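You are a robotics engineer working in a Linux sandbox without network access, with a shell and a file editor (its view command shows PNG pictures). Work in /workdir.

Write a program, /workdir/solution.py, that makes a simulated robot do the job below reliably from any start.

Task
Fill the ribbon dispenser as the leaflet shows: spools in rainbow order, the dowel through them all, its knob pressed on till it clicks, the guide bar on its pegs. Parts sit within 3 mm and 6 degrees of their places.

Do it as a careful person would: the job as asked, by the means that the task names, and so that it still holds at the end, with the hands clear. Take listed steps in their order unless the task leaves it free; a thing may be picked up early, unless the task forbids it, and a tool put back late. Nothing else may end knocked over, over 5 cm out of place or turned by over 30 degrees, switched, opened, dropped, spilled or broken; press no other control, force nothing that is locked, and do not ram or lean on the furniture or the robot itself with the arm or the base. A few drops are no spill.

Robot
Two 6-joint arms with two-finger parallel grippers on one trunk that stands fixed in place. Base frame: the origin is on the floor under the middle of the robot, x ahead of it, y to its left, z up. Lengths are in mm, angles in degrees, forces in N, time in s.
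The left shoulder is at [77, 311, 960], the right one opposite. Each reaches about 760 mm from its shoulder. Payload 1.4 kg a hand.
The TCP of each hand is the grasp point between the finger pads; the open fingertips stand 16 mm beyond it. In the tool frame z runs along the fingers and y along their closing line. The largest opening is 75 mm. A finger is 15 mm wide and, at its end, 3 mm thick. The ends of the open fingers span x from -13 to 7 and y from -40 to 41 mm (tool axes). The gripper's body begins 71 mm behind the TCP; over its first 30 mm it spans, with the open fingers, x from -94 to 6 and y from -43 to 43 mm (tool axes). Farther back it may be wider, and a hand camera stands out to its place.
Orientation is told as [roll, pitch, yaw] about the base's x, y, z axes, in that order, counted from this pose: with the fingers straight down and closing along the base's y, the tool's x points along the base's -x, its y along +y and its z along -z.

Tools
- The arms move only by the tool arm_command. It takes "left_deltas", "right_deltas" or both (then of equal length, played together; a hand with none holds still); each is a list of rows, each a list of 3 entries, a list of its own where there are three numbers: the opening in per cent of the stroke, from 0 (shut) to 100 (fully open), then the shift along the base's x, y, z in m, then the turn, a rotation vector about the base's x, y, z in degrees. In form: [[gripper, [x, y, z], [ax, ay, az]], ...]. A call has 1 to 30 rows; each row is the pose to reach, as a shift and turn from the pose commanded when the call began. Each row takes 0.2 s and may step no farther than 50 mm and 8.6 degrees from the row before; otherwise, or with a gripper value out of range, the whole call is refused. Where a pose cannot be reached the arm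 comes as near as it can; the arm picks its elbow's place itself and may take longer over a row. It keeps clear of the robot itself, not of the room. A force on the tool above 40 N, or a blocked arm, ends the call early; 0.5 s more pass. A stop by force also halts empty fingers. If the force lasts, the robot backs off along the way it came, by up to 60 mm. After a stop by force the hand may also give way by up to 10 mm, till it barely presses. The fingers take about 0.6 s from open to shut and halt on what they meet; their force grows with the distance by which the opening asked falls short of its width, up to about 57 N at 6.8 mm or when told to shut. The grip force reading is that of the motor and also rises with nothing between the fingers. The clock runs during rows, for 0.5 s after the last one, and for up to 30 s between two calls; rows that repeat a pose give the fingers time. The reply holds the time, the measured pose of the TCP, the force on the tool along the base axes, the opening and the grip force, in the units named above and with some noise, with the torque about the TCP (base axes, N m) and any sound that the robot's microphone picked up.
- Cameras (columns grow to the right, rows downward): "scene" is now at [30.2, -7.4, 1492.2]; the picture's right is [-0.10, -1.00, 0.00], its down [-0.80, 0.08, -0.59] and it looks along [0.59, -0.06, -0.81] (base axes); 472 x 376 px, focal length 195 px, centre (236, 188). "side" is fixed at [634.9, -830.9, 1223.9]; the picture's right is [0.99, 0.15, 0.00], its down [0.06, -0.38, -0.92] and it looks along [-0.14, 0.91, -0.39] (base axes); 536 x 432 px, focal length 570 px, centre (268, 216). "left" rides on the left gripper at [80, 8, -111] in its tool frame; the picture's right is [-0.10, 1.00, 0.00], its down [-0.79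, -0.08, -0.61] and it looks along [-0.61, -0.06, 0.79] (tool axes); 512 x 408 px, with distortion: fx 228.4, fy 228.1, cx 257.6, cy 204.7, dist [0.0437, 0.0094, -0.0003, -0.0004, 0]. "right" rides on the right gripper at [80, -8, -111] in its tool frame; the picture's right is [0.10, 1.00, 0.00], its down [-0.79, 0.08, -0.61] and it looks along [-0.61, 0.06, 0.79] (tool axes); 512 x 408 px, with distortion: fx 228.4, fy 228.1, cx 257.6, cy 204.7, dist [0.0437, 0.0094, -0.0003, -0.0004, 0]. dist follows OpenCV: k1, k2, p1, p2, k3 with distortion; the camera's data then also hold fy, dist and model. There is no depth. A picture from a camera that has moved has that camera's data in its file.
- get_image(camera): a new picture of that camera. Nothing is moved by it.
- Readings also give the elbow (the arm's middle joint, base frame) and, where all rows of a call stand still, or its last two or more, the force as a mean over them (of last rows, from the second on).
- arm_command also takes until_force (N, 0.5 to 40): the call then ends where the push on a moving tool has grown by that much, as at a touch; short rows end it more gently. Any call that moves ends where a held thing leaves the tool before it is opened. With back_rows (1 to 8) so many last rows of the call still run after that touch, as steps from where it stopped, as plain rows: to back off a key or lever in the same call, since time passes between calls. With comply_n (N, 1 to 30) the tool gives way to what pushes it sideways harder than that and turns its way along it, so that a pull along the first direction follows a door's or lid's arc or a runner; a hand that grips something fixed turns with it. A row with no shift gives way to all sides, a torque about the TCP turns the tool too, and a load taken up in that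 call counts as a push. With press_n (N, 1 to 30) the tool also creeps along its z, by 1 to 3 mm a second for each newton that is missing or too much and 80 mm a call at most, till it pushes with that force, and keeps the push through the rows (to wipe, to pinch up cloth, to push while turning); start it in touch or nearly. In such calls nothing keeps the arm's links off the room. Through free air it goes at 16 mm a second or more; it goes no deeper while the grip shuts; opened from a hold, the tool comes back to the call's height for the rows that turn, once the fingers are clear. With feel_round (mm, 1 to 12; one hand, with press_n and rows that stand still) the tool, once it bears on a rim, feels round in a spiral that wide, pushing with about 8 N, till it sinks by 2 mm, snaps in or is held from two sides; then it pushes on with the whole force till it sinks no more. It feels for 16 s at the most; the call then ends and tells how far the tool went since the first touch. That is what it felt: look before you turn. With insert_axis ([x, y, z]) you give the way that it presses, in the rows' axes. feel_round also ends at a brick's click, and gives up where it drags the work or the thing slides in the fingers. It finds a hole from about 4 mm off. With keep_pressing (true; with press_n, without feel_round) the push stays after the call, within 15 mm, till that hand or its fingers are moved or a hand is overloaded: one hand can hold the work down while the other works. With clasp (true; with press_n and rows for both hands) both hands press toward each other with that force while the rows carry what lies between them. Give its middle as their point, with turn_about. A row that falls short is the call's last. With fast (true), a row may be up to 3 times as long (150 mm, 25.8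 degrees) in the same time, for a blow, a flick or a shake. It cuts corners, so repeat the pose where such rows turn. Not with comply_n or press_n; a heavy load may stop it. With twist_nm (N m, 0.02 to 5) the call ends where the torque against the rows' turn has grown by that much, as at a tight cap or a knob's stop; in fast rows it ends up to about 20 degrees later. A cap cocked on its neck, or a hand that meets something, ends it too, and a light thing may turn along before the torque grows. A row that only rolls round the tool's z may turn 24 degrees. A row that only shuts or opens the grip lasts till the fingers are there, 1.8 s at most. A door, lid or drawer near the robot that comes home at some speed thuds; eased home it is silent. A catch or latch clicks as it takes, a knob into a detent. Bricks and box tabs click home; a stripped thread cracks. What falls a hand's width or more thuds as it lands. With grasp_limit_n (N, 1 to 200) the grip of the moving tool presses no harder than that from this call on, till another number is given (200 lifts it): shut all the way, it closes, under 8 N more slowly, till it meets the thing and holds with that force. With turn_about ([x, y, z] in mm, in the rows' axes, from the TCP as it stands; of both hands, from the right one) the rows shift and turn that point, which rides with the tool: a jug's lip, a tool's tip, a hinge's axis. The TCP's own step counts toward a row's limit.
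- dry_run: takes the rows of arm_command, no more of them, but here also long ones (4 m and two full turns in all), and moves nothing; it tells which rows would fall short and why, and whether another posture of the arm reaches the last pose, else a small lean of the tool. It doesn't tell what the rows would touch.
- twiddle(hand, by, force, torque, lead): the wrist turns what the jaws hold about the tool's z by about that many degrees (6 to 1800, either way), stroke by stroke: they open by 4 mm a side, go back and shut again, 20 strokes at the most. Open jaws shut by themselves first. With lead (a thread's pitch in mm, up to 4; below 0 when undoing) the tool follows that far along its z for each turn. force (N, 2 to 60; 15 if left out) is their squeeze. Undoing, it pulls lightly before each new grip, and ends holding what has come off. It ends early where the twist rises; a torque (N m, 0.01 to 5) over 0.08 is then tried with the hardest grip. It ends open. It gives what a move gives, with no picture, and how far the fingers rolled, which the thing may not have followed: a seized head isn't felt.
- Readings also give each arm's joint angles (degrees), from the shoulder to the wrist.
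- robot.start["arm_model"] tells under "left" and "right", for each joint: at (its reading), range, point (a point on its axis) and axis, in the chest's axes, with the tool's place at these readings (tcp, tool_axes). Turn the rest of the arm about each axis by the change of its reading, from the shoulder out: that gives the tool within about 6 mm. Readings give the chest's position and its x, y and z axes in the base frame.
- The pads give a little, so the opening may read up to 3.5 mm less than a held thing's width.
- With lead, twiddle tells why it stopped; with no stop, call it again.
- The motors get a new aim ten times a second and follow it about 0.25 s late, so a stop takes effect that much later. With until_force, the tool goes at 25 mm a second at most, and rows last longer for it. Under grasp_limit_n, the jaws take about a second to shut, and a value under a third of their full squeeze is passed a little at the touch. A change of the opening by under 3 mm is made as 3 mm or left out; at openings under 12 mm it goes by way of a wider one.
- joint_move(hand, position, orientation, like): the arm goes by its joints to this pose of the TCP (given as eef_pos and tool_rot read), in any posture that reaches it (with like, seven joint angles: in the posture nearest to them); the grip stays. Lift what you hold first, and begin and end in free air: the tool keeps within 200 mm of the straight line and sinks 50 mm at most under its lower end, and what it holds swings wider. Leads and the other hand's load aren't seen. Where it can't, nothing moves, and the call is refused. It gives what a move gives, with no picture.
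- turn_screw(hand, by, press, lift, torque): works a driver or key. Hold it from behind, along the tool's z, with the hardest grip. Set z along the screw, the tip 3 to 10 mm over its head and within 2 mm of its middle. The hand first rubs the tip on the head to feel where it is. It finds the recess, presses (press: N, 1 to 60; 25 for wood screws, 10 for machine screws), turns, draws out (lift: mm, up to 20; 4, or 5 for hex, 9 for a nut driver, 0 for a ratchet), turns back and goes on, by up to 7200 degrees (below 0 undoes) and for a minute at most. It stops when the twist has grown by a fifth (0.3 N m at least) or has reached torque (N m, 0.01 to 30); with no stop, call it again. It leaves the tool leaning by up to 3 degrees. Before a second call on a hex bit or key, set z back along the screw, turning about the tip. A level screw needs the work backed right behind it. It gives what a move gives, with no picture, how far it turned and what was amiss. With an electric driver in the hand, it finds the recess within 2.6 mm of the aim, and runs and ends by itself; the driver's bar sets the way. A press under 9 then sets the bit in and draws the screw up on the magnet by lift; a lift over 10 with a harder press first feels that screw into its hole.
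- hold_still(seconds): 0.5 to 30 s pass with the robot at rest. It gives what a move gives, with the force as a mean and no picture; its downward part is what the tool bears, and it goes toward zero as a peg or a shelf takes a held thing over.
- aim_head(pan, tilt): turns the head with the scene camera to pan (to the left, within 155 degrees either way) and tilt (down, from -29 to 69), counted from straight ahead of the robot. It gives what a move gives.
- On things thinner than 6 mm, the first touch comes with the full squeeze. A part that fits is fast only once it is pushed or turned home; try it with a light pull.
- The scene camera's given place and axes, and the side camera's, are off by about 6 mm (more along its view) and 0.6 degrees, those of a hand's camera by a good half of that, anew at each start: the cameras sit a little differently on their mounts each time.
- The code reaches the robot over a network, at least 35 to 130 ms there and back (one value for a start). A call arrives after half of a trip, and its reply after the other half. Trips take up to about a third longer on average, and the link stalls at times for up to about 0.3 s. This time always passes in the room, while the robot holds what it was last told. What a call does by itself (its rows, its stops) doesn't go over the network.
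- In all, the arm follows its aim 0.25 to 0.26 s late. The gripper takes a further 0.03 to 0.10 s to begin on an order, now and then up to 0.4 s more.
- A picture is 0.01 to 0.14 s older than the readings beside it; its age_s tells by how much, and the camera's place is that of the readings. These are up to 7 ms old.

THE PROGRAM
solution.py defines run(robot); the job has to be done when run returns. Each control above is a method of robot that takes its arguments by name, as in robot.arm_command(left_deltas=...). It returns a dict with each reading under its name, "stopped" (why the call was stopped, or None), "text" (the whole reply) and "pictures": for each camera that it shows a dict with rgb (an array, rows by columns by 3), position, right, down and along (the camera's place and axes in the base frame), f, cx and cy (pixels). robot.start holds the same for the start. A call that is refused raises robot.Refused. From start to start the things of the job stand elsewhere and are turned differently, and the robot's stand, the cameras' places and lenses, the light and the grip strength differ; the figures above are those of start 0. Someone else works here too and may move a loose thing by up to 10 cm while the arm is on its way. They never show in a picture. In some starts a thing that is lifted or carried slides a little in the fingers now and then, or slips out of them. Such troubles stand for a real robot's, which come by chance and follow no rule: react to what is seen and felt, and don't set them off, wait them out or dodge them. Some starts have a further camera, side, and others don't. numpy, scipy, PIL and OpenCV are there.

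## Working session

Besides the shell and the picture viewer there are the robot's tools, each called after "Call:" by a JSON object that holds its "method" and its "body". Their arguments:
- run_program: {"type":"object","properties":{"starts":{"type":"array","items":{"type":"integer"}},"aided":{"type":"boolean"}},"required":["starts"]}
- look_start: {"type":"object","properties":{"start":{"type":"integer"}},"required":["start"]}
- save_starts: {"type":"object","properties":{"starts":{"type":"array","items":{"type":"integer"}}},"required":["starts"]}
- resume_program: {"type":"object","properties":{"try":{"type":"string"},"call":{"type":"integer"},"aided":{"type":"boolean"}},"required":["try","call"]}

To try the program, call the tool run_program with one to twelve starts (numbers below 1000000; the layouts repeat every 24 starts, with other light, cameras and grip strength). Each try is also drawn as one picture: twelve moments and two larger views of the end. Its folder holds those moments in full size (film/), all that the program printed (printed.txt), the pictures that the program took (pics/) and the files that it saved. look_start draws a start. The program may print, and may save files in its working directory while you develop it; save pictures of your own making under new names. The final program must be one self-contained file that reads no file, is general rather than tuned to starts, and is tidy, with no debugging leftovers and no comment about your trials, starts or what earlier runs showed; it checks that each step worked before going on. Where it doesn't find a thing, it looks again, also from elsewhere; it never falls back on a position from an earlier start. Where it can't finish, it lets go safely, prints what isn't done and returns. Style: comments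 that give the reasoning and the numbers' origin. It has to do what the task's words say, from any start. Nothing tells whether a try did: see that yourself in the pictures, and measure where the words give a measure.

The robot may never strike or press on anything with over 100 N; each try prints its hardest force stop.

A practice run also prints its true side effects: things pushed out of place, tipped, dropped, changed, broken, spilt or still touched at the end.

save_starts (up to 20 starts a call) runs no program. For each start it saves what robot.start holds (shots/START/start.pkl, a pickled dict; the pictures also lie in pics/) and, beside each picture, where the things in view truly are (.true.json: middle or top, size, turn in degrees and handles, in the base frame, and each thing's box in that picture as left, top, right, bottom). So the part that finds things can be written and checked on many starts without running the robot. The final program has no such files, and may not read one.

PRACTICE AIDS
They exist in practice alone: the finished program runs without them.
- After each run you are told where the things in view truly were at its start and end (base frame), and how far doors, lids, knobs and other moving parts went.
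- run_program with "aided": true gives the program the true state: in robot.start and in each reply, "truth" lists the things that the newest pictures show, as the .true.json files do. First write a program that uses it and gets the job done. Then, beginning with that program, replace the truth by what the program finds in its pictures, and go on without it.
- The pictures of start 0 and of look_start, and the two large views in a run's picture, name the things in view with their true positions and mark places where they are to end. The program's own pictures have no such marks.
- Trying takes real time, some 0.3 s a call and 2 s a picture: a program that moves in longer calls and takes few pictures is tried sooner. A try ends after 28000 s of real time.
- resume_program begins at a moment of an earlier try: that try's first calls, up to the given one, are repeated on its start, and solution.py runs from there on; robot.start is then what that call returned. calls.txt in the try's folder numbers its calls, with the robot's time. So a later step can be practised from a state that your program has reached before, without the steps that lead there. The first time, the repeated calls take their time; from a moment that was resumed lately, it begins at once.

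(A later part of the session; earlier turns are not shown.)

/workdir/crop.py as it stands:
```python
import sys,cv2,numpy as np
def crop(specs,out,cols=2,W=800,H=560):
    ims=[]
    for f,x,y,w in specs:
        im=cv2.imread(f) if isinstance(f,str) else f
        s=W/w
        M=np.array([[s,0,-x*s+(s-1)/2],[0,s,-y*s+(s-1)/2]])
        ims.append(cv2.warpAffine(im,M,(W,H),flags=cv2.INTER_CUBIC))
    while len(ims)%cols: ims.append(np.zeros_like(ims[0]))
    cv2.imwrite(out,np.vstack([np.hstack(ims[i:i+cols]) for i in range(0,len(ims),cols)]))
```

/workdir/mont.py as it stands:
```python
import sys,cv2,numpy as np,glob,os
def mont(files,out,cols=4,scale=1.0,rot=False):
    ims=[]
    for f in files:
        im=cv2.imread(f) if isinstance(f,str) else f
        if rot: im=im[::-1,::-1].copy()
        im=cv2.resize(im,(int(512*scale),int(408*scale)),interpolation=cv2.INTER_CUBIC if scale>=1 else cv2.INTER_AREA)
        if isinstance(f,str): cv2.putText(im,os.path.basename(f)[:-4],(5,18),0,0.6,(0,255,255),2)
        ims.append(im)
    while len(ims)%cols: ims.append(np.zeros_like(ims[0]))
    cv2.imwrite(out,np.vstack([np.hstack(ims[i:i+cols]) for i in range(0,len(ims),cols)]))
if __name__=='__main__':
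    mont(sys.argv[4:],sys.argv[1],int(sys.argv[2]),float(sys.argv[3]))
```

```bash
cd /workdir && ls && wc -l s/* && cat build.py && cat fake.py && cat core.py
```

```text
armfit.py
ba.pkl
ba.py
ba2.pkl
build.py
cams.pkl
core.py
crop.py
dev.py
devmodels.py
ed.py
fake.py
kin0.py
layouts.pkl
lg.sh
mkcp.py
mont.py
old
pics
plan.py
res.py
rp.py
runs
s
shots
solution.py
src
start0
t.py
t2.py
t3.py
tab.py
top.py
v.py
walls.pkl
x
   186 s/a_base.py
   246 s/b_shapes.py
   128 s/c_picture.py
   490 s/d_world.py
   124 s/e_rig.py
   169 s/f_room.py
   194 s/g_grasps.py
   424 s/h_hands.py
   499 s/i_job.py
    13 s/z_run.py
  2473 total
import glob,sys,zlib,base64
args=sys.argv[1:]; cp=[a for a in args if a.endswith('.pkl')]; extra=[a for a in args if a.endswith('.py')]
src=''.join(open(f).read() for f in sorted(glob.glob('/workdir/s/[a-y]_*.py')))
if extra:
    src+=''.join('\n\n'+open(f).read() for f in ['/workdir/x/dev.py']+extra)
    src+='\nRESUME=%r\n'%(base64.b85encode(zlib.compress(open(cp[0],'rb').read())) if cp else None)
    if cp:
        import pickle; print('resume at call',pickle.load(open(cp[0],'rb'))['n'])
else: src+=open('/workdir/s/z_run.py').read()
open('/workdir/solution.py','w').write(src.rstrip('\n')+'\n'); compile(src,'solution.py','exec'); print(src.count('\n'),'lines')
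"""fake.py layouts [exp.py] : the program's logic on a robot without errors, contacts or pictures"""
from core import *
exec(open('x/dev.py').read().split('_study=World.study')[0])
class Refused(Exception): pass
class Fake:
    Refused=Refused
    def __init__(s,n):
        s.start=pickle.load(open(f'shots/{n}/start.pkl','rb')); s.T={h:Tof(s.start,h) for h in SIDE}; s.op={h:75. for h in SIDE}; s.clock=0; s.n=0; s.truth={}; s.log=[]; s.rows=0
    def reply(s):
        r={'clock':s.clock,'stopped':None,'text':''}; r.update({'heard':'snap'} if getattr(s,'click',0) else {}); s.click=0
        for h in SIDE:
            T=s.T[h]@inv(FINGERS_DOWN); r.update({h+'_eef_pos':T[:3,3],h+'_tool_rot':Rotation.from_matrix(T[:3,:3]).as_euler('xyz',degrees=True),h+'_opening':s.op[h],h+'_wrist_force':np.zeros(3)})
        return r
    def arm_command(s,**k):
        s.n+=1; w=s.job.world
        for h in SIDE:
            rows=k.get(h+'_deltas')
            if rows:
                assert 1<=len(rows)<=30,len(rows)
                a=np.array([[0,0,0]]+[r[1] for r in rows])*1000; b=np.array([[0,0,0]]+[r[2] for r in rows])
                assert norm(np.diff(a,axis=0)).max()<50 and norm(np.diff(b,axis=0)).max()<8.6,('step',norm(np.diff(a,axis=0)).max(),norm(np.diff(b,axis=0)).max())
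                if not getattr(s,'pressing',0): s.T[h]=pose(turn(b[-1])[:3,:3]@s.job.rig.aim[h][:3,:3],s.job.rig.aim[h][:3,3]+a[-1])
                o=rows[-1][0]*.75
                if o<1 and s.op[h]>1 and not w.load(h) and s.job.rig.grip[h]==0:
                    p=s.T[h][:3,3]+8*s.T[h][:3,2]; n=min(w.parts,key=lambda n:SHAPES[n].distance(apply(inv(w.pose(n)),p[None]),500)[0])
                    s.op[h]={'spool':54,'knob':22,'bar':16,'cradle':60,'dowel':22 if norm(w.pose('dowel')[:3,3]-p)<25 else 9}[kind(n)]-1.2
                elif o>=1: s.op[h]=o
                n=len(rows)
        s.clock+=0.2*n+0.8; return s.reply()
    def get_image(s,camera): s.n+=1; s.clock+=1.5; return {'pictures':s.start['pictures']}
LAG[:]=0
for k in WEIGHTS: WEIGHTS[k]=(0,WEIGHTS[k][1])
def fstudy(w,p,wanted=()):
    cam=w.camera(p.hand); seen=set(); sc=w.scene()
    for n in w.parts:
        pts=apply(w.pose(n),SHAPES[n].skin[::3]); c=apply(inv(cam),pts); uv=p.project(c); ok=(c[:,2]>40)&(uv>5).all(1)&(uv<p.size-5).all(1)&(norm(c)<700)
        if ok.any():
            own=cast(cam[:3,3],unit(pts[ok]-cam[:3,3]),sc)[2]
            if (own==n).sum()>0.08*min(len(pts),100): seen.add(n); w.misses[n]=0
    w.P*=0.05; p.blind=np.zeros(p.size[::-1],np.float32); note('look',p.hand[0],wanted or '',*['MISS '+n for n in wanted if n not in seen]); return seen
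World.study=fstudy
World.try_knob=lambda w,p,lie:(w.fork(),float(abs(w.pose('knob')[:3,0]@lie[:3,0]-1)<0.02))
_press=Rig.press
def fpress(s,pushes):
    s.robot.click=max(norm(f[2]).max() for f in pushes.values())>10; _press(s,{h:(p[0],p[1],0*p[2]) for h,p in pushes.items()})
    _e=[leeway(p[0]+s.effort(h,*p)).min() for h,p in pushes.items()]
    if min(_e)<0: print('press leeway',np.round(_e,1),[s.world.load(h) for h in pushes])
Rig.press=fpress
src=open('x/dev.py').read(); exec(src[src.index('def traced'):src.index('def run(robot)')]); exec(src[src.index('def fitstate'):])
WALLS=pickle.load(open('walls.pkl','rb')); _cmd=Rig.command
def fcmd(s,aims,ways):
    u,o=WALLS[STATE['n']]
    for h,T in aims.items():
        g=gripper_balls(s.world.opening[h]); d=min((apply(T,g[:,:3])@u-o-g[:,3]).min(),(arm_balls(h,joints_at(h,T))[:,2:]@u-o-45).min())
        if s.robot.n>3: STATE['wall']=min(STATE['wall'],d)
    return _cmd(s,aims,ways)
Rig.command=fcmd
def checkpoint(job,tag): note('CHECKPOINT',tag)
RESUME=None
import signal
def alarm(*a): raise TimeoutError()
signal.signal(signal.SIGALRM,alarm)
if len(sys.argv)>2: exec(open(sys.argv[2]).read())
for n in eval(sys.argv[1]+',') if ',' in sys.argv[1] or sys.argv[1].isdigit() else eval(sys.argv[1]):
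    robot=Fake(n); STATE.update(n=n,wall=999); STATE['robot']=robot; LOG.clear(); job=Job(robot); robot.job=job; w0,_=layout_world(n); w=job.world; t0=time.time()
    for k in w0.parts: w.put(k,'table',w0.pose(k),spread(0.5,0.5)); job.room.admit(k)
    w.bedded=set(w0.bedded)
    for k in STEPS[:int(os.environ.get('DONE',0))]: w.put(k,'cradle',w.pose('cradle')@HOMES[k],spread(.5,.5))
    _print('--- layout',n)
    signal.alarm(int(os.environ.get('T',200)))
    try: experiment(job,robot)
    except Exception: print(traceback.format_exc()[-500:])
    signal.alarm(0)
    _print('sim %.0fs real %.0fs calls %d wall %.0f'%(robot.clock,time.time()-t0,robot.n,STATE['wall']),flush=True); open(f'/tmp/fake{n}.txt','w').write('\n'.join(LOG)+'\n')
import sys,pickle,json,time,glob,os
for f in sorted(glob.glob('/workdir/s/[a-y]_*.py')): exec(compile(open(f).read(),f,'exec'))
np.set_printoptions(precision=2,suppress=True,linewidth=190)
from mont import mont
from crop import crop
def Tof(r,h): return pose(Rotation.from_euler('xyz', r[h + '_tool_rot'], degrees=True).as_matrix(), r[h + '_eef_pos'])@FINGERS_DOWN
def draw(w,p,S=2,blind=True):
    im=np.clip(p.rgb,0,255).astype(np.uint8)[...,::-1].copy()
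    if blind:
        e=cv2.morphologyEx(p.blind,cv2.MORPH_GRADIENT,np.ones((2,2)))>0; im[e]=(255,0,255)
    im=cv2.resize(im,None,fx=S,fy=S,interpolation=cv2.INTER_CUBIC); cam=w.camera(p.hand); sc=w.scene()
    for n in w.parts:
        pts=w.probes(p,n,cam,sc)[0]
        if len(pts):
            for u in p.project(apply(inv(cam)@sc[n][1],pts)): cv2.circle(im,tuple(np.round((u*S+(S-1)/2)*8).astype(int)),7,(0,255,0),-1,cv2.LINE_AA,3)
    return im
NAMES={'dispenser cradle':'cradle','guide bar':'bar','end knob':'knob','spool dowel':'dowel',**{c+' satin spool':c for c in RAINBOW}}
def middle(w,n):
    return apply(w.pose(n),{'cradle':[0,0,33.5],'dowel':[-98,0,0]}.get(n,[0,0,0]))
def pics(run):
    """yields (hand, data, readings{hand:q}, openings) for each picture of a log"""
    log=pickle.load(open(f'runs/{run}/log.pkl','rb')); last=log[0][2]
    truth={NAMES[t['name']]:t for _,_,r in log for t in r.get('truth',[]) if t['name'] in NAMES}
    out=[(h,last['pictures'][h],last) for h in SIDE]
    for n,kw,r in log:
        if 'left_eef_pos' in r: last=r
        if n=='get_image' and kw['camera'] in SIDE: out.append((kw['camera'],r['pictures'][kw['camera']],last))
    return out,truth
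def feed(w,r):
    for h in SIDE:
        q=joints_at(h,Tof(r,h)); w.arm_moved(h,q,np.clip(w.way[h]+(q-w.q[h])/0.5,-1,1)); w.opening[h]=r[h+'_opening']
RUNS=['009_start%d'%i for i in (1,2,3,4,5,6,8,9,16,19)]
DEBUG=lambda *a:None
def truth_world(P,tr):
    w=World({h:Tof(P[0][2],h) for h in SIDE})
    for n,t in tr.items():
        c=np.array(t['centre']); yaw=t['yaw']
        if n=='cradle': T=turn(yaw*Z,[*c[:2],740])
        elif n=='bar': T=turn(yaw*Z,c)
        elif n=='knob': T=turn(90*Y,c)
        elif n=='dowel': continue
        else:
            a,b=('green','red') if n in('green','red','purple') else ('blue','yellow')
            d=np.array(tr[a]['centre'])-tr[b]['centre']; T=turn(np.degrees(np.arctan2(d[1],d[0]))*Z,c)
        w.put(n,'table',T,along(T,spread([0.5,0.5,0.3],[.3,.3,1])))
        if n in RAINBOW: w.bedded.add(n)
    return w
def layout_world(s):
    tr=pickle.load(open('/workdir/layouts.pkl','rb'))[s]; r=pickle.load(open(f'/workdir/shots/{s}/start.pkl','rb'))
    tr={n:t for n,t in tr.items() if n in SHAPES}
    if 'orange' not in tr: tr['orange']={'centre':2*np.array(tr['blue']['centre'])-tr['yellow']['centre'],'yaw':0}
    w=truth_world([(0,0,r)],tr); T=turn((tr['dowel']['yaw']-27)*Z,tr['dowel']['centre'])@shift(98*X); w.put('dowel','table',T,spread(1,1)); w.bedded.add('dowel')
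    room=Room(w)
    for n in w.parts: room.widen(apply(w.pose(n),SHAPES[n].corners))
    room.widen(apply(w.pose('cradle'),[[340,11,37],[-150,11,37]]))
    return w,room
def full(s,done=7):
    w,room=layout_world(s)
    for n in w.parts: room.admit(n)
    for n in STEPS[:done]: w.put(n,'cradle',w.pose('cradle')@HOMES[n],spread(.5,.5))
    return w,room
def culprit(room,hand,T,opening,ignore=()):
    w=room.world; c,r=room.balls(hand,T[None],opening,None); c=c[0]
    g={n:(sh.distance(apply(inv(P),c),80)-r).min() for n,(sh,P) in w.scene().items() if n not in (hand,*ignore)}
    g['table']=(c[:,2]-r-TABLE_Z).min(); g['walls']=(-(c@room.walls[:,:3].T+room.walls[:,3]).max(-1)-r+20).min()
    return ' '.join('%s %.0f'%(n,v) for n,v in sorted(g.items(),key=lambda a:a[1])[:3])
_layout_world=layout_world
def stand(i,j):
    """the rigid motion that lays layout i's things over layout j's"""
    P=[np.array([middle(w,n)[:2] for n in('cradle','red','blue','dowel','bar','knob')]) for w in(_layout_world(i)[0],_layout_world(j)[0])]
    W=np.array([2,2,2,1,1,.3]); m=[W@p/W.sum() for p in P]; a,b=(p-c for p,c in zip(P,m))
    th=np.degrees(np.arctan2((W*(a[:,0]*b[:,1]-a[:,1]*b[:,0])).sum(),(W*(a*b).sum(1)).sum()))
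    return shift([*m[1],0])@turn(th*Z)@shift([*-m[0],0])
def layout_world(s):
    if s<100: return _layout_world(s)
    i,j=s//100%100-1,s%100; w,_=_layout_world(j); v,_=_layout_world(i); M=stand(i,j); bedded=set(w.bedded)
    for n in v.parts: w.put(n,'table',M@v.pose(n),spread(.5,.5))
    w.bedded=bedded; room=Room(w)
    for n in w.parts: room.admit(n)
    return w,room
```

```bash
cd /workdir && sed -i "s#shots/{n}/start.pkl','rb')); s.T#shots/{n%100}/start.pkl','rb')); s.T#; s#WALLS\[STATE\['n'\]\]#WALLS[STATE['n']%100]#" fake.py && cat x/all3.py && cat s/z_run.py && cat s/a_base.py s/b_shapes.py
```

```text
def experiment(job,robot):
    w=job.world
    try:
        if not RESUME: job.begin()
        if w.carrier('dowel')=='table' and not os.environ.get('DONE'): job.fill(); checkpoint(job,'spools')
        job.close()
    except Failed as why: print(why)
    finally: job.retire()
    job.report()
_fit=Job.fit
def fit(s,n):
    was=s.in_place(n); _fit(s,n)
    if not was and n not in RAINBOW: checkpoint(s,n); print(n,np.round(s.off_home(n),1),'at %.0fs'%STATE['robot'].clock)
Job.fit=fit


def run(robot):
    job = Job(robot)
    try:
        job.begin()
        job.fill()
        job.close()
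    except Failed as why:
        print(why)
    finally:
        job.retire()
    job.report()
"""Fill the ribbon dispenser: six spools, the dowel, its knob and the guide bar.

The arms' readings are off by millimetres and degrees, while the fits are about a millimetre wide.
So the program matches solid models of the parts to the hand cameras' pictures, and one Kalman
filter holds the places of the parts together with the errors of both arms. Every move is planned
in that filter's frame, and every step is looked at before the next begins.

Lengths are in mm and angles in degrees; a pose is a 4 x 4 matrix, and most functions take stacks.
"""
import contextlib
import copy
import functools
import itertools

import cv2
import numpy as np
from scipy.linalg import expm, logm
from scipy.spatial import ConvexHull
from scipy.spatial.transform import Rotation

X, Y, Z = np.eye(3)
TABLE_Z = 740.0


class Failed(Exception):
    """A step did not work; the message says what was seen or felt."""


# ---------------------------------------------------------------------------------------- poses

def norm(v):
    return np.linalg.norm(v, axis=-1)


def unit(v):
    return np.asarray(v, float) / (norm(v)[..., None] + 1e-12)


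def pose(rotation=np.eye(3), place=(0, 0, 0)):
    place = np.asarray(place, float)
    T = np.zeros(np.broadcast_shapes(rotation.shape[:-2], place.shape[:-1]) + (4, 4))
    T[..., :3, :3], T[..., :3, 3], T[..., 3, 3] = rotation, place, 1
    return T


def shift(place):
    return pose(place=place)


def turn(vector, place=(0, 0, 0)):
    """The pose of a rotation vector."""
    vector = np.asarray(vector, float)
    matrix = Rotation.from_rotvec(vector.reshape(-1, 3), degrees=True).as_matrix()
    return pose(matrix.reshape(vector.shape + (3,)), place)


def turns(axis, angles):
    return turn(np.multiply.outer(np.asarray(angles, float), axis))


def turn_of(T):
    vector = Rotation.from_matrix(T[..., :3, :3].reshape(-1, 3, 3)).as_rotvec(degrees=True)
    return vector.reshape(T.shape[:-2] + (3,))


def twist(six):
    """The pose of six numbers: a shift and a rotation vector."""
    return turn(six[..., 3:], six[..., :3])


def twist_of(T):
    return np.concatenate([T[..., :3, 3], turn_of(T)], -1)


def inv(T):
    back = np.swapaxes(T[..., :3, :3], -1, -2)
    return pose(back, -(back @ T[..., :3, 3:])[..., 0])


def apply(T, points):
    points = np.asarray(points, float)
    if points.ndim == 1:
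        return T[..., :3, :3] @ points + T[..., :3, 3]
    return points @ np.swapaxes(T[..., :3, :3], -1, -2) + T[..., None, :3, 3]


def moved(T, by):
    """T shifted along the axes of the frame that it is given in."""
    return shift(by) @ T


def line(start, end, count):
    """Poses on the straight way from one pose to another."""
    return start @ twist(np.linspace(0, 1, count)[:, None] * twist_of(inv(start) @ end))


def arc(start, end, count):
    """Poses on the way from one pose to another about a fixed pivot."""
    motion = logm(inv(start) @ end).real
    return start @ np.array([expm(share * motion) for share in np.linspace(0, 1, count)])


def angle(a, b):
    return np.degrees(np.arccos(np.clip((unit(a) * unit(b)).sum(-1), -1, 1)))


# ----------------------------------------------------------------------------------------- arms
# The chain of robot.start["arm_model"] with all joints at zero, without its idle third joint.

SIDE = {'left': 1.0, 'right': -1.0}
OTHER = {'left': 'right', 'right': 'left'}
FOOT = {hand: np.array([60, 300 * side, 960]) for hand, side in SIDE.items()}
JOINT_POINTS = np.array([[0, 0, 0], [20, 0, 0], [20, 0, 264], [-40, 0, 509], [-40, 0, 583], [-40, 0, 583.0]])
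WRIST = np.array([-44, 0, -166.3])  # where the last two axes meet, in the tool frame
LOW = np.array([-148, -88, 22, -88, 2, -118.0])  # at 14 degrees the elbow is straight, and the arm lashes about
HIGH = np.array([173, 118, 175, 88, 178, 118.0])
FINGERS_DOWN = pose(np.diag([-1.0, 1.0, -1.0]))
# The hand cameras' given places and axes (right, down, along), in the tool frame.
LENS = {hand: turn(5.6 * side * Z, [80.3, 8 * side, -111.1]) @ turn(-37.75 * Y) @ turn(90 * Z) for hand, side in SIDE.items()}
# Friction holds each joint so many degrees behind its command (measured by moving to and fro).
LAG = np.array([0.17, 0.38, 0.24, 0.2, 0.25, 0.19])
# A joint's torque for each degree that it is held off its command (N m), from the readings under a push.
STIFFNESS = np.radians([80, 80, 80, 10, 10, 10])


def joint_axes(hand):
    return np.array([-SIDE[hand] * Z, Y, Y, Y, -SIDE[hand] * X, Y])


def links(hand, q):
    """How far each of the six links has moved from its place at zero."""
    steps = turn(q[..., None] * joint_axes(hand))
    points = FOOT[hand] + JOINT_POINTS
    steps[..., :3, 3] = points - (steps[..., :3, :3] @ points[..., None])[..., 0]
    return np.stack(list(itertools.accumulate(np.moveaxis(steps, -3, 0), np.matmul)), -3)


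def tool_at(hand, q):
    at_zero = turn(SIDE[hand] * 90 * X, FOOT[hand] + JOINT_POINTS[5]) @ shift(-WRIST)
    return links(hand, q)[..., 5, :, :] @ at_zero


def joint_places(hand, moves):
    return (moves[..., :3, :3] @ (FOOT[hand] + JOINT_POINTS)[..., None])[..., 0] + moves[..., :3, 3]


def joints_at(hand, T):
    """The joint angles for a pose, elbow up. Beyond its reach the elbow falls below its range."""
    side, x, z = SIDE[hand], T[..., :3, 0], T[..., :3, 2]
    wrist = apply(T, WRIST) - FOOT[hand]
    out = unit(wrist * [1, 1, 0])
    pitch = np.arctan2((z * out).sum(-1), z[..., 2]) % (2 * np.pi)
    far, high = (wrist * out).sum(-1) - 20 - 74 * np.sin(pitch), wrist[..., 2] - 74 * np.cos(pitch)
    upper, fore, crook, span = 264.0, np.hypot(245, 60), np.arctan2(60, 245), np.hypot(far, high)
    elbow = np.arccos(np.clip((span ** 2 - upper ** 2 - fore ** 2) / (2 * upper * fore), -1, 1))
    shoulder = np.arctan2(far, high) - np.arctan2(fore * np.sin(elbow), upper + fore * np.cos(elbow))
    unrolled = out * np.cos(pitch)[..., None] - Z * np.sin(pitch)[..., None]
    q = np.degrees(np.stack([
        -side * np.arctan2(out[..., 1], out[..., 0]), shoulder, elbow + crook, pitch - shoulder - elbow - crook,
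        np.arccos(np.clip(-side * (z * np.cross(Z, out)).sum(-1), -1, 1)),
        -side * np.arctan2((np.cross(unrolled, x) * z).sum(-1), (unrolled * x).sum(-1))], -1))
    q[..., 2] -= np.maximum(span - upper - fore, 0)
    return q


def leeway(q):
    """Degrees to the nearest joint limit. The elbow's count less: near the stretch they are worth
    little reach. The wrist's last two axes fall in line at the ends of the fifth joint's range."""
    return (np.minimum(q - LOW, HIGH - q) * [1, 1, 0.3, 1, 0.5, 1]).min(-1)


def torques(hand, moves, point, force):
    """The torque on each joint (N m) of a force at a point."""
    axes = (moves[..., :3, :3] @ joint_axes(hand)[..., None])[..., 0]
    return (np.cross(point[..., None, :] - joint_places(hand, moves), force / 1000) * axes).sum(-1)


def joint_loads(hand, q):
    """Gravity's torque on each joint, from rough masses at the elbow, the wrist and the gripper."""
    moves = links(hand, q)
    places = joint_places(hand, moves)
    gripper = apply(moves[..., 5, :, :], FOOT[hand] + JOINT_POINTS[5] + [9, -66 * SIDE[hand], 0])
    return sum(torques(hand, moves, place, -9.81 * kg * Z) * (np.arange(6) < joints)
               for place, kg, joints in ((places[..., 2, :], 1.3, 2), (places[..., 3, :], 1.15, 3), (gripper, 0.9, 6)))


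# --------------------------------------------------------------------------------------- shapes
# A paint is known by its chroma (see chroma()), which shade and highlights change little.

RAINBOW = ['red', 'orange', 'yellow', 'green', 'blue', 'purple']
PAINTS = {'table': (0.1, 0.03), 'white': (0.035, 0), 'hole': (0.04, 0), 'black': (0.04, 0), 'wood': (0.2, 0.025),
          'teak': (0.26, -0.03), 'beech': (0.185, 0.035), 'teal': (-0.23, 0.245), 'pink': (0.19, -0.275),
          'red': (0.38, -0.32), 'orange': (0.41, -0.1), 'yellow': (0.37, 0.175), 'green': (0.07, 0.38),
          'blue': (-0.28, -0.1), 'purple': (-0.08, -0.245)}
PAINT = {name: i for i, name in enumerate(PAINTS)}
CHROMA = np.array(list(PAINTS.values()))


class Solid:
    """A convex body: what lies behind some planes and, if it has a round, within a cylinder."""

    def __init__(self, paint, planes, corners, round_=None):
        self.paint, self.planes, self.round = PAINT[paint], planes, round_
        self.middle = corners.mean(0)
        self.size = norm(corners - self.middle).max()

    def depth(self, eye, rays):
        """How far each ray goes before it enters; infinite where it misses."""
        slope = rays @ self.planes[:, :3].T
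        at = -(self.planes[:, :3] @ eye + self.planes[:, 3]) / np.where(slope == 0, 1e-12, slope)
        enter, leave = np.where(slope < 0, at, -np.inf).max(1), np.where(slope >= 0, at, np.inf).min(1)
        if self.round:
            across, centre, radius = self.round
            start, way = (eye - centre) * across, rays * across
            square = (way ** 2).sum(1) + 1e-12
            nearest = -(way @ start) / square
            half = np.sqrt(np.maximum(nearest ** 2 - (start @ start - radius ** 2) / square, 0))
            enter, leave = np.maximum(enter, nearest - half), np.minimum(leave, nearest + half)
        return np.where((enter < leave) & (enter > 0), enter, np.inf)

    def distance(self, points):
        """Negative inside; beyond a corner it tells less than the true distance, which is the safe side."""
        distance = (points @ self.planes[:, :3].T + self.planes[:, 3]).max(-1)
        if self.round:
            across, centre, radius = self.round
            distance = np.maximum(distance, norm((points - centre) * across) - radius)
        return distance


class Shape:
    """Solids, and points every 3 mm on the edges that a picture may show."""

    def __init__(self):
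        self.solids = []
        self.edges = np.zeros((0, 4, 3))  # point, direction, the normals of the two faces
        self.spines = np.zeros((0, 7))  # point on a cylinder's axis, the axis, the radius
        self.corners = np.zeros((0, 3))

    def skin(self):
        """Points on the surface, one in each cube of 7 mm."""
        sides = [self.spines[:, :3] + self.spines[:, 6:] * np.cross(self.spines[:, 3:6], way) for way in (Y, -Y, Z, -Z)]
        points = np.vstack([self.edges[:, 0], *sides])
        points = points[self.distance(points) > -0.1]
        return points[np.unique(points // 7, axis=0, return_index=True)[1]]

    def hull(self, paint, corners):
        corners = np.array(corners, float)
        hull = ConvexHull(corners)
        self.solids.append(Solid(paint, np.unique(hull.equations.round(6), axis=0), corners))
        self.corners = np.vstack([self.corners, corners])
        for i, k in np.ndindex(hull.neighbors.shape):
            j = hull.neighbors[i, k]
            one, two = hull.equations[[i, j], :3]
            if i < j and one @ two < 0.99:
                a, b = corners[np.delete(hull.simplices[i], k)]
                self.add_edges([(a + (b - a) * t, unit(b - a), one, two) for t in self.spaced(norm(b - a))])
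        return self

    def box(self, paint, x, y, z):
        return self.hull(paint, list(itertools.product(x, y, z)))

    def cylinder(self, paint, radius, ends, centre=(0, 0, 0), axis=X):
        centre, across = np.array(centre, float), np.roll(axis, 1)
        outward = turns(axis, 360 * self.spaced(max(2 * np.pi * radius, 36)))[:, :3, :3] @ across
        low, high = sorted(ends)
        rims = np.vstack([centre + radius * outward + end * axis for end in (low, high)])
        planes = np.array([[*axis, -high - centre @ axis], [*-axis, low + centre @ axis]])
        self.solids.append(Solid(paint, planes, rims, (1 - axis, centre, radius)))
        self.corners = np.vstack([self.corners, rims[::2]])
        for end, face in ((low, -axis), (high, axis)):
            self.add_edges([(centre + radius * out + end * axis, np.cross(axis, out), out, face) for out in outward])
        if high - low > 3:
            spine = [[*centre + (low + (high - low) * t) * axis, *axis, radius] for t in self.spaced(high - low)]
            self.spines = np.vstack([self.spines, spine])
        return self

    def trough(self, paint, half_length, inner, outer, middle, floor):
        """Two rails along x whose slopes run from the inner (y, z) up to the outer one."""
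        for side in (-1, 1):
            profile = [inner, outer, (inner[0], floor), (outer[0], floor)]
            self.hull(paint, [(x, middle + side * y, z) for x in (-half_length, half_length) for y, z in profile])
        return self

    def add_edges(self, edges):
        self.edges = np.concatenate([self.edges, edges])

    @staticmethod
    def spaced(length):
        count = max(1, round(length / 3))
        return (np.arange(count) + 0.5) / count

    def outline(self, eye):
        """Points and directions on the edges that face an eye, and on the cylinders' silhouettes."""
        facing = (self.edges[:, 2:] * unit(eye - self.edges[:, :1])).sum(-1).max(1) > 0.03
        centre, axis, radius = np.split(self.spines, [3, 6], axis=1)
        sight = eye - centre
        sight -= axis * (sight * axis).sum(1, keepdims=True)
        cos = np.minimum(radius / (norm(sight)[:, None] + 1e-9), 1)
        near, aside = centre + radius * cos * unit(sight), radius * np.sqrt(1 - cos ** 2) * np.cross(axis, unit(sight))
        return (np.vstack([self.edges[facing, 0], near + aside, near - aside]),
                np.vstack([self.edges[facing, 1], axis, axis]))

    def distance(self, points, within=40.0):
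        """Each point's distance from the shape, or `within` where it is more than that."""
        result = np.zeros(points.shape[:-1]) + within
        low, high = self.corners.min(0), self.corners.max(0)
        near = (np.abs(points - (low + high) / 2) - (high - low) / 2).max(-1) < within
        if near.any():
            points = points[near]
            result[near] = np.min([result[near]] + [solid.distance(points) for solid in self.solids], 0)
        return result


def cast(eye, rays, scene):
    """The depth, paint and owner's name of what each ray meets; scene maps names to (shape, pose)."""
    depth = (TABLE_Z - eye[2]) / np.minimum(rays[:, 2], -1e-3)
    paint, owner = np.zeros(len(rays), int), np.full(len(rays), 'table', object)
    mean = unit(rays.mean(0))
    spread = angle(rays, mean).max()
    for name, (shape, T) in scene.items():
        start, ways = apply(inv(T), eye), rays @ T[:3, :3]
        for solid in shape.solids:
            sight = solid.middle - start
            far = norm(sight)
            if far > solid.size and angle(sight, mean @ T[:3, :3]) > spread + np.degrees(np.arcsin(solid.size / far)):
                continue
            near = np.flatnonzero(far ** 2 - (ways @ sight) ** 2 < solid.size ** 2)
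            reached = solid.depth(start, ways[near])
            first = reached < depth[near]
            depth[near[first]], paint[near[first]], owner[near[first]] = reached[first], solid.paint, name
    return depth, paint, owner


# The kit's sizes were measured in close pictures from many sides. The cradle's frame lies on the
# table under its middle; x runs along the dowel to the viewer's right, y away from the pegs.
# Spools, dowel and knob have their axes along x; the dowel's origin is the middle of its head,
# and the knob's hole opens toward +x.
BORE = np.array([0, 11, 37.2])  # the line through the holes of the cradle's two end plates
PLATE = (82, 92)  # inner and outer face of an end plate
DOWEL_TIP = -206.0


def cradle_shape():
    shape = Shape().box('white', (-92, 92), (-45, 45), (0, 8)).trough('wood', 82, (9.9, 9.8), (22.8, 20), 11, 8)
    for side in (-1, 1):
        faces = side * np.array(PLATE)
        shape.box('white', faces, (-19, 41), (8, BORE[2])).cylinder('white', 30, faces, BORE)
        shape.cylinder('hole', 5.5, faces + side * np.array([-0.05, 0.05]), BORE)
        shape.cylinder('wood', 3, (8, 17.7), (70 * side, -35, 0), Z)
    for x in range(-56, 57, 28):
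        ridge = [(-2, 8), (2, 8), (2, 26.2), (0, 28.6), (-2, 26.2)]
        shape.hull('wood', [(x + dx, y, z) for y in (-9, 31) for dx, z in ridge])
    return shape


def spool_shape(colour):
    shape = Shape().cylinder(colour, 26, (-9.55, 9.55))
    for side in (-1, 1):
        shape.cylinder('white', 27, (side * 9.55, side * 11.1))
        for layer, (paint, radius) in enumerate([(colour, 20.65), ('white', 12.1), (colour, 7.1)], 1):
            shape.cylinder(paint, radius, (side * 11.1, side * (11.1 + 0.02 * layer)))
    return shape


def head_shape():
    """The knob and the dowel's head: 22 across, 20 long, with broken edges."""
    return Shape().cylinder('teal', 11, (-9, 9)).cylinder('teal', 10, (-9.9, 9.9))


def bar_shape():
    shape = Shape().box('pink', (-92, 92), (-8, 8), (-10, 10))
    for x in range(-70, 71, 28):
        shape.box('white', (x - 9.1, x + 9.1), (-5.1, 5.1), (9.98, 10.05))
    return shape


def rest_shape():
    """The dowel's rest, in the frame of the dowel that lies on it."""
    shape = Shape().box('teak', (-166, -36), (-16, 16), (-19, -14))
    for x, side in itertools.product((-161, -41), (-1, 1)):
        profile = [(0, -14), (16, -14), (16, 2.6), (8, 2.6), (0, -5.4)]
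        shape.hull('teak', [(x + dx, side * y, z) for dx in (-5, 5) for y, z in profile])
    return shape


SHAPES = {'cradle': cradle_shape(), **{colour: spool_shape(colour) for colour in RAINBOW}, 'bar': bar_shape(),
          'dowel': head_shape().cylinder('beech', 5, (-194, -9.9)).cylinder('beech', 4, (DOWEL_TIP, -194)),
          'knob': head_shape()}
# What a part first lies in, in that part's frame: a spool's share of its holder, the dowel's rest.
HOLDER = Shape().box('wood', (-26, 26), (-26, 26), (-34, -31)).trough('wood', 26, (6.8, -31), (22.4, -16), 0, -32)
BEDS = {**{colour: HOLDER for colour in RAINBOW}, 'dowel': rest_shape()}
PLATFORM = Shape().box('black', (-90, 162), (-440, 440), (797, 860))  # the slab that carries the arms

# Where the leaflet puts each part, in the cradle's frame. A spool lies 0.8 mm below the plates' holes.
HOMES = {**{colour: shift(BORE + [28 * i - 70, 0, -0.8]) for i, colour in enumerate(RAINBOW)},
         'dowel': shift(BORE + 102 * X), 'knob': shift(BORE - 102 * X), 'bar': shift([0, -35, 18])}

# A finger is a wedge on a long root. At each z of the tool: its back edge, its front edge (x) and its thickness.
# The root is hidden from the cameras; its corner is where a leaning hand first touches the table.
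FINGER = np.array([[16, -7, 2, 2.0], [9, -13, 6.5, 3], [0, -19.5, 6.5, 4.5], [-20, -32, 6.5, 9], [-46, -52, 6.5, 21],
                   [-55, -95, 6.5, 21], [-68, -95, 6.5, 21]])
# Its outline as the hand's own camera sees it: x, y beyond the inner face, z.
FINGER_OUTLINE = np.array([[-44.2, 0, -40], [-31.6, 0, -20], [-19.3, 0, 0], [-10.3, 0, 10], [-7, 0.3, 15.6], [2, 1.2, 18.3],
                           [6.5, 1.7, 10], [6.5, 3.2, 0], [6.5, 7.7, -20], [6.5, 19.7, -46]])
STROKE = 75.0


@functools.lru_cache(maxsize=100)
def gripper_shape(opening):
    shape = Shape().box('black', (-94, 8), (-45, 45), (-101, -68)).cylinder('black', 32, (-200, -101), (-44, 0, 0), Z)
    for side, levels in itertools.product((-1, 1), zip(FINGER, FINGER[1:])):
        shape.hull('black', [(x, side * (opening / 2 + y), z) for z, back, front, thick in levels
                             for x in (back, front) for y in (0, thick)])
    return shape.box('black', (-20, 98), (-22, 22), (-150, -112))


@functools.lru_cache(maxsize=100)
def gripper_balls(opening):
    """Points with radii (the fourth column) that cover the gripper, closest at the fingertips."""
    balls = []
    for z in (16, 12, 8, 3, -3, -10, -20, -32, -46, -55):
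        back, front, thick = (np.interp(-z, -FINGER[:, 0], FINGER[:, i]) for i in (1, 2, 3))
        for x in np.linspace(back, front, 3 if z > 5 else 4):
            balls += [(x, side * (opening / 2 + y), z, 0) for side in (-1, 1) for y in (0, thick)]
    balls += [(x, y, -80, 16) for x in (-80, -56, -32, -8) for y in (-30, 0, 30)]
    # The body's corners and back edges, with room for a degree or two.
    balls += [*itertools.product([5], (-42, 42), (-72, -100), [5]), *itertools.product([-92], range(-42, 43, 21), (-58, -79, -100), [5])]
    balls += [(-44, 0, z, 40) for z in (-115, -166)] + [(x, 0, -135, 10) for x in (10, 35, 60)]
    return np.array(balls + [(86, 0, -122, 28)])
```

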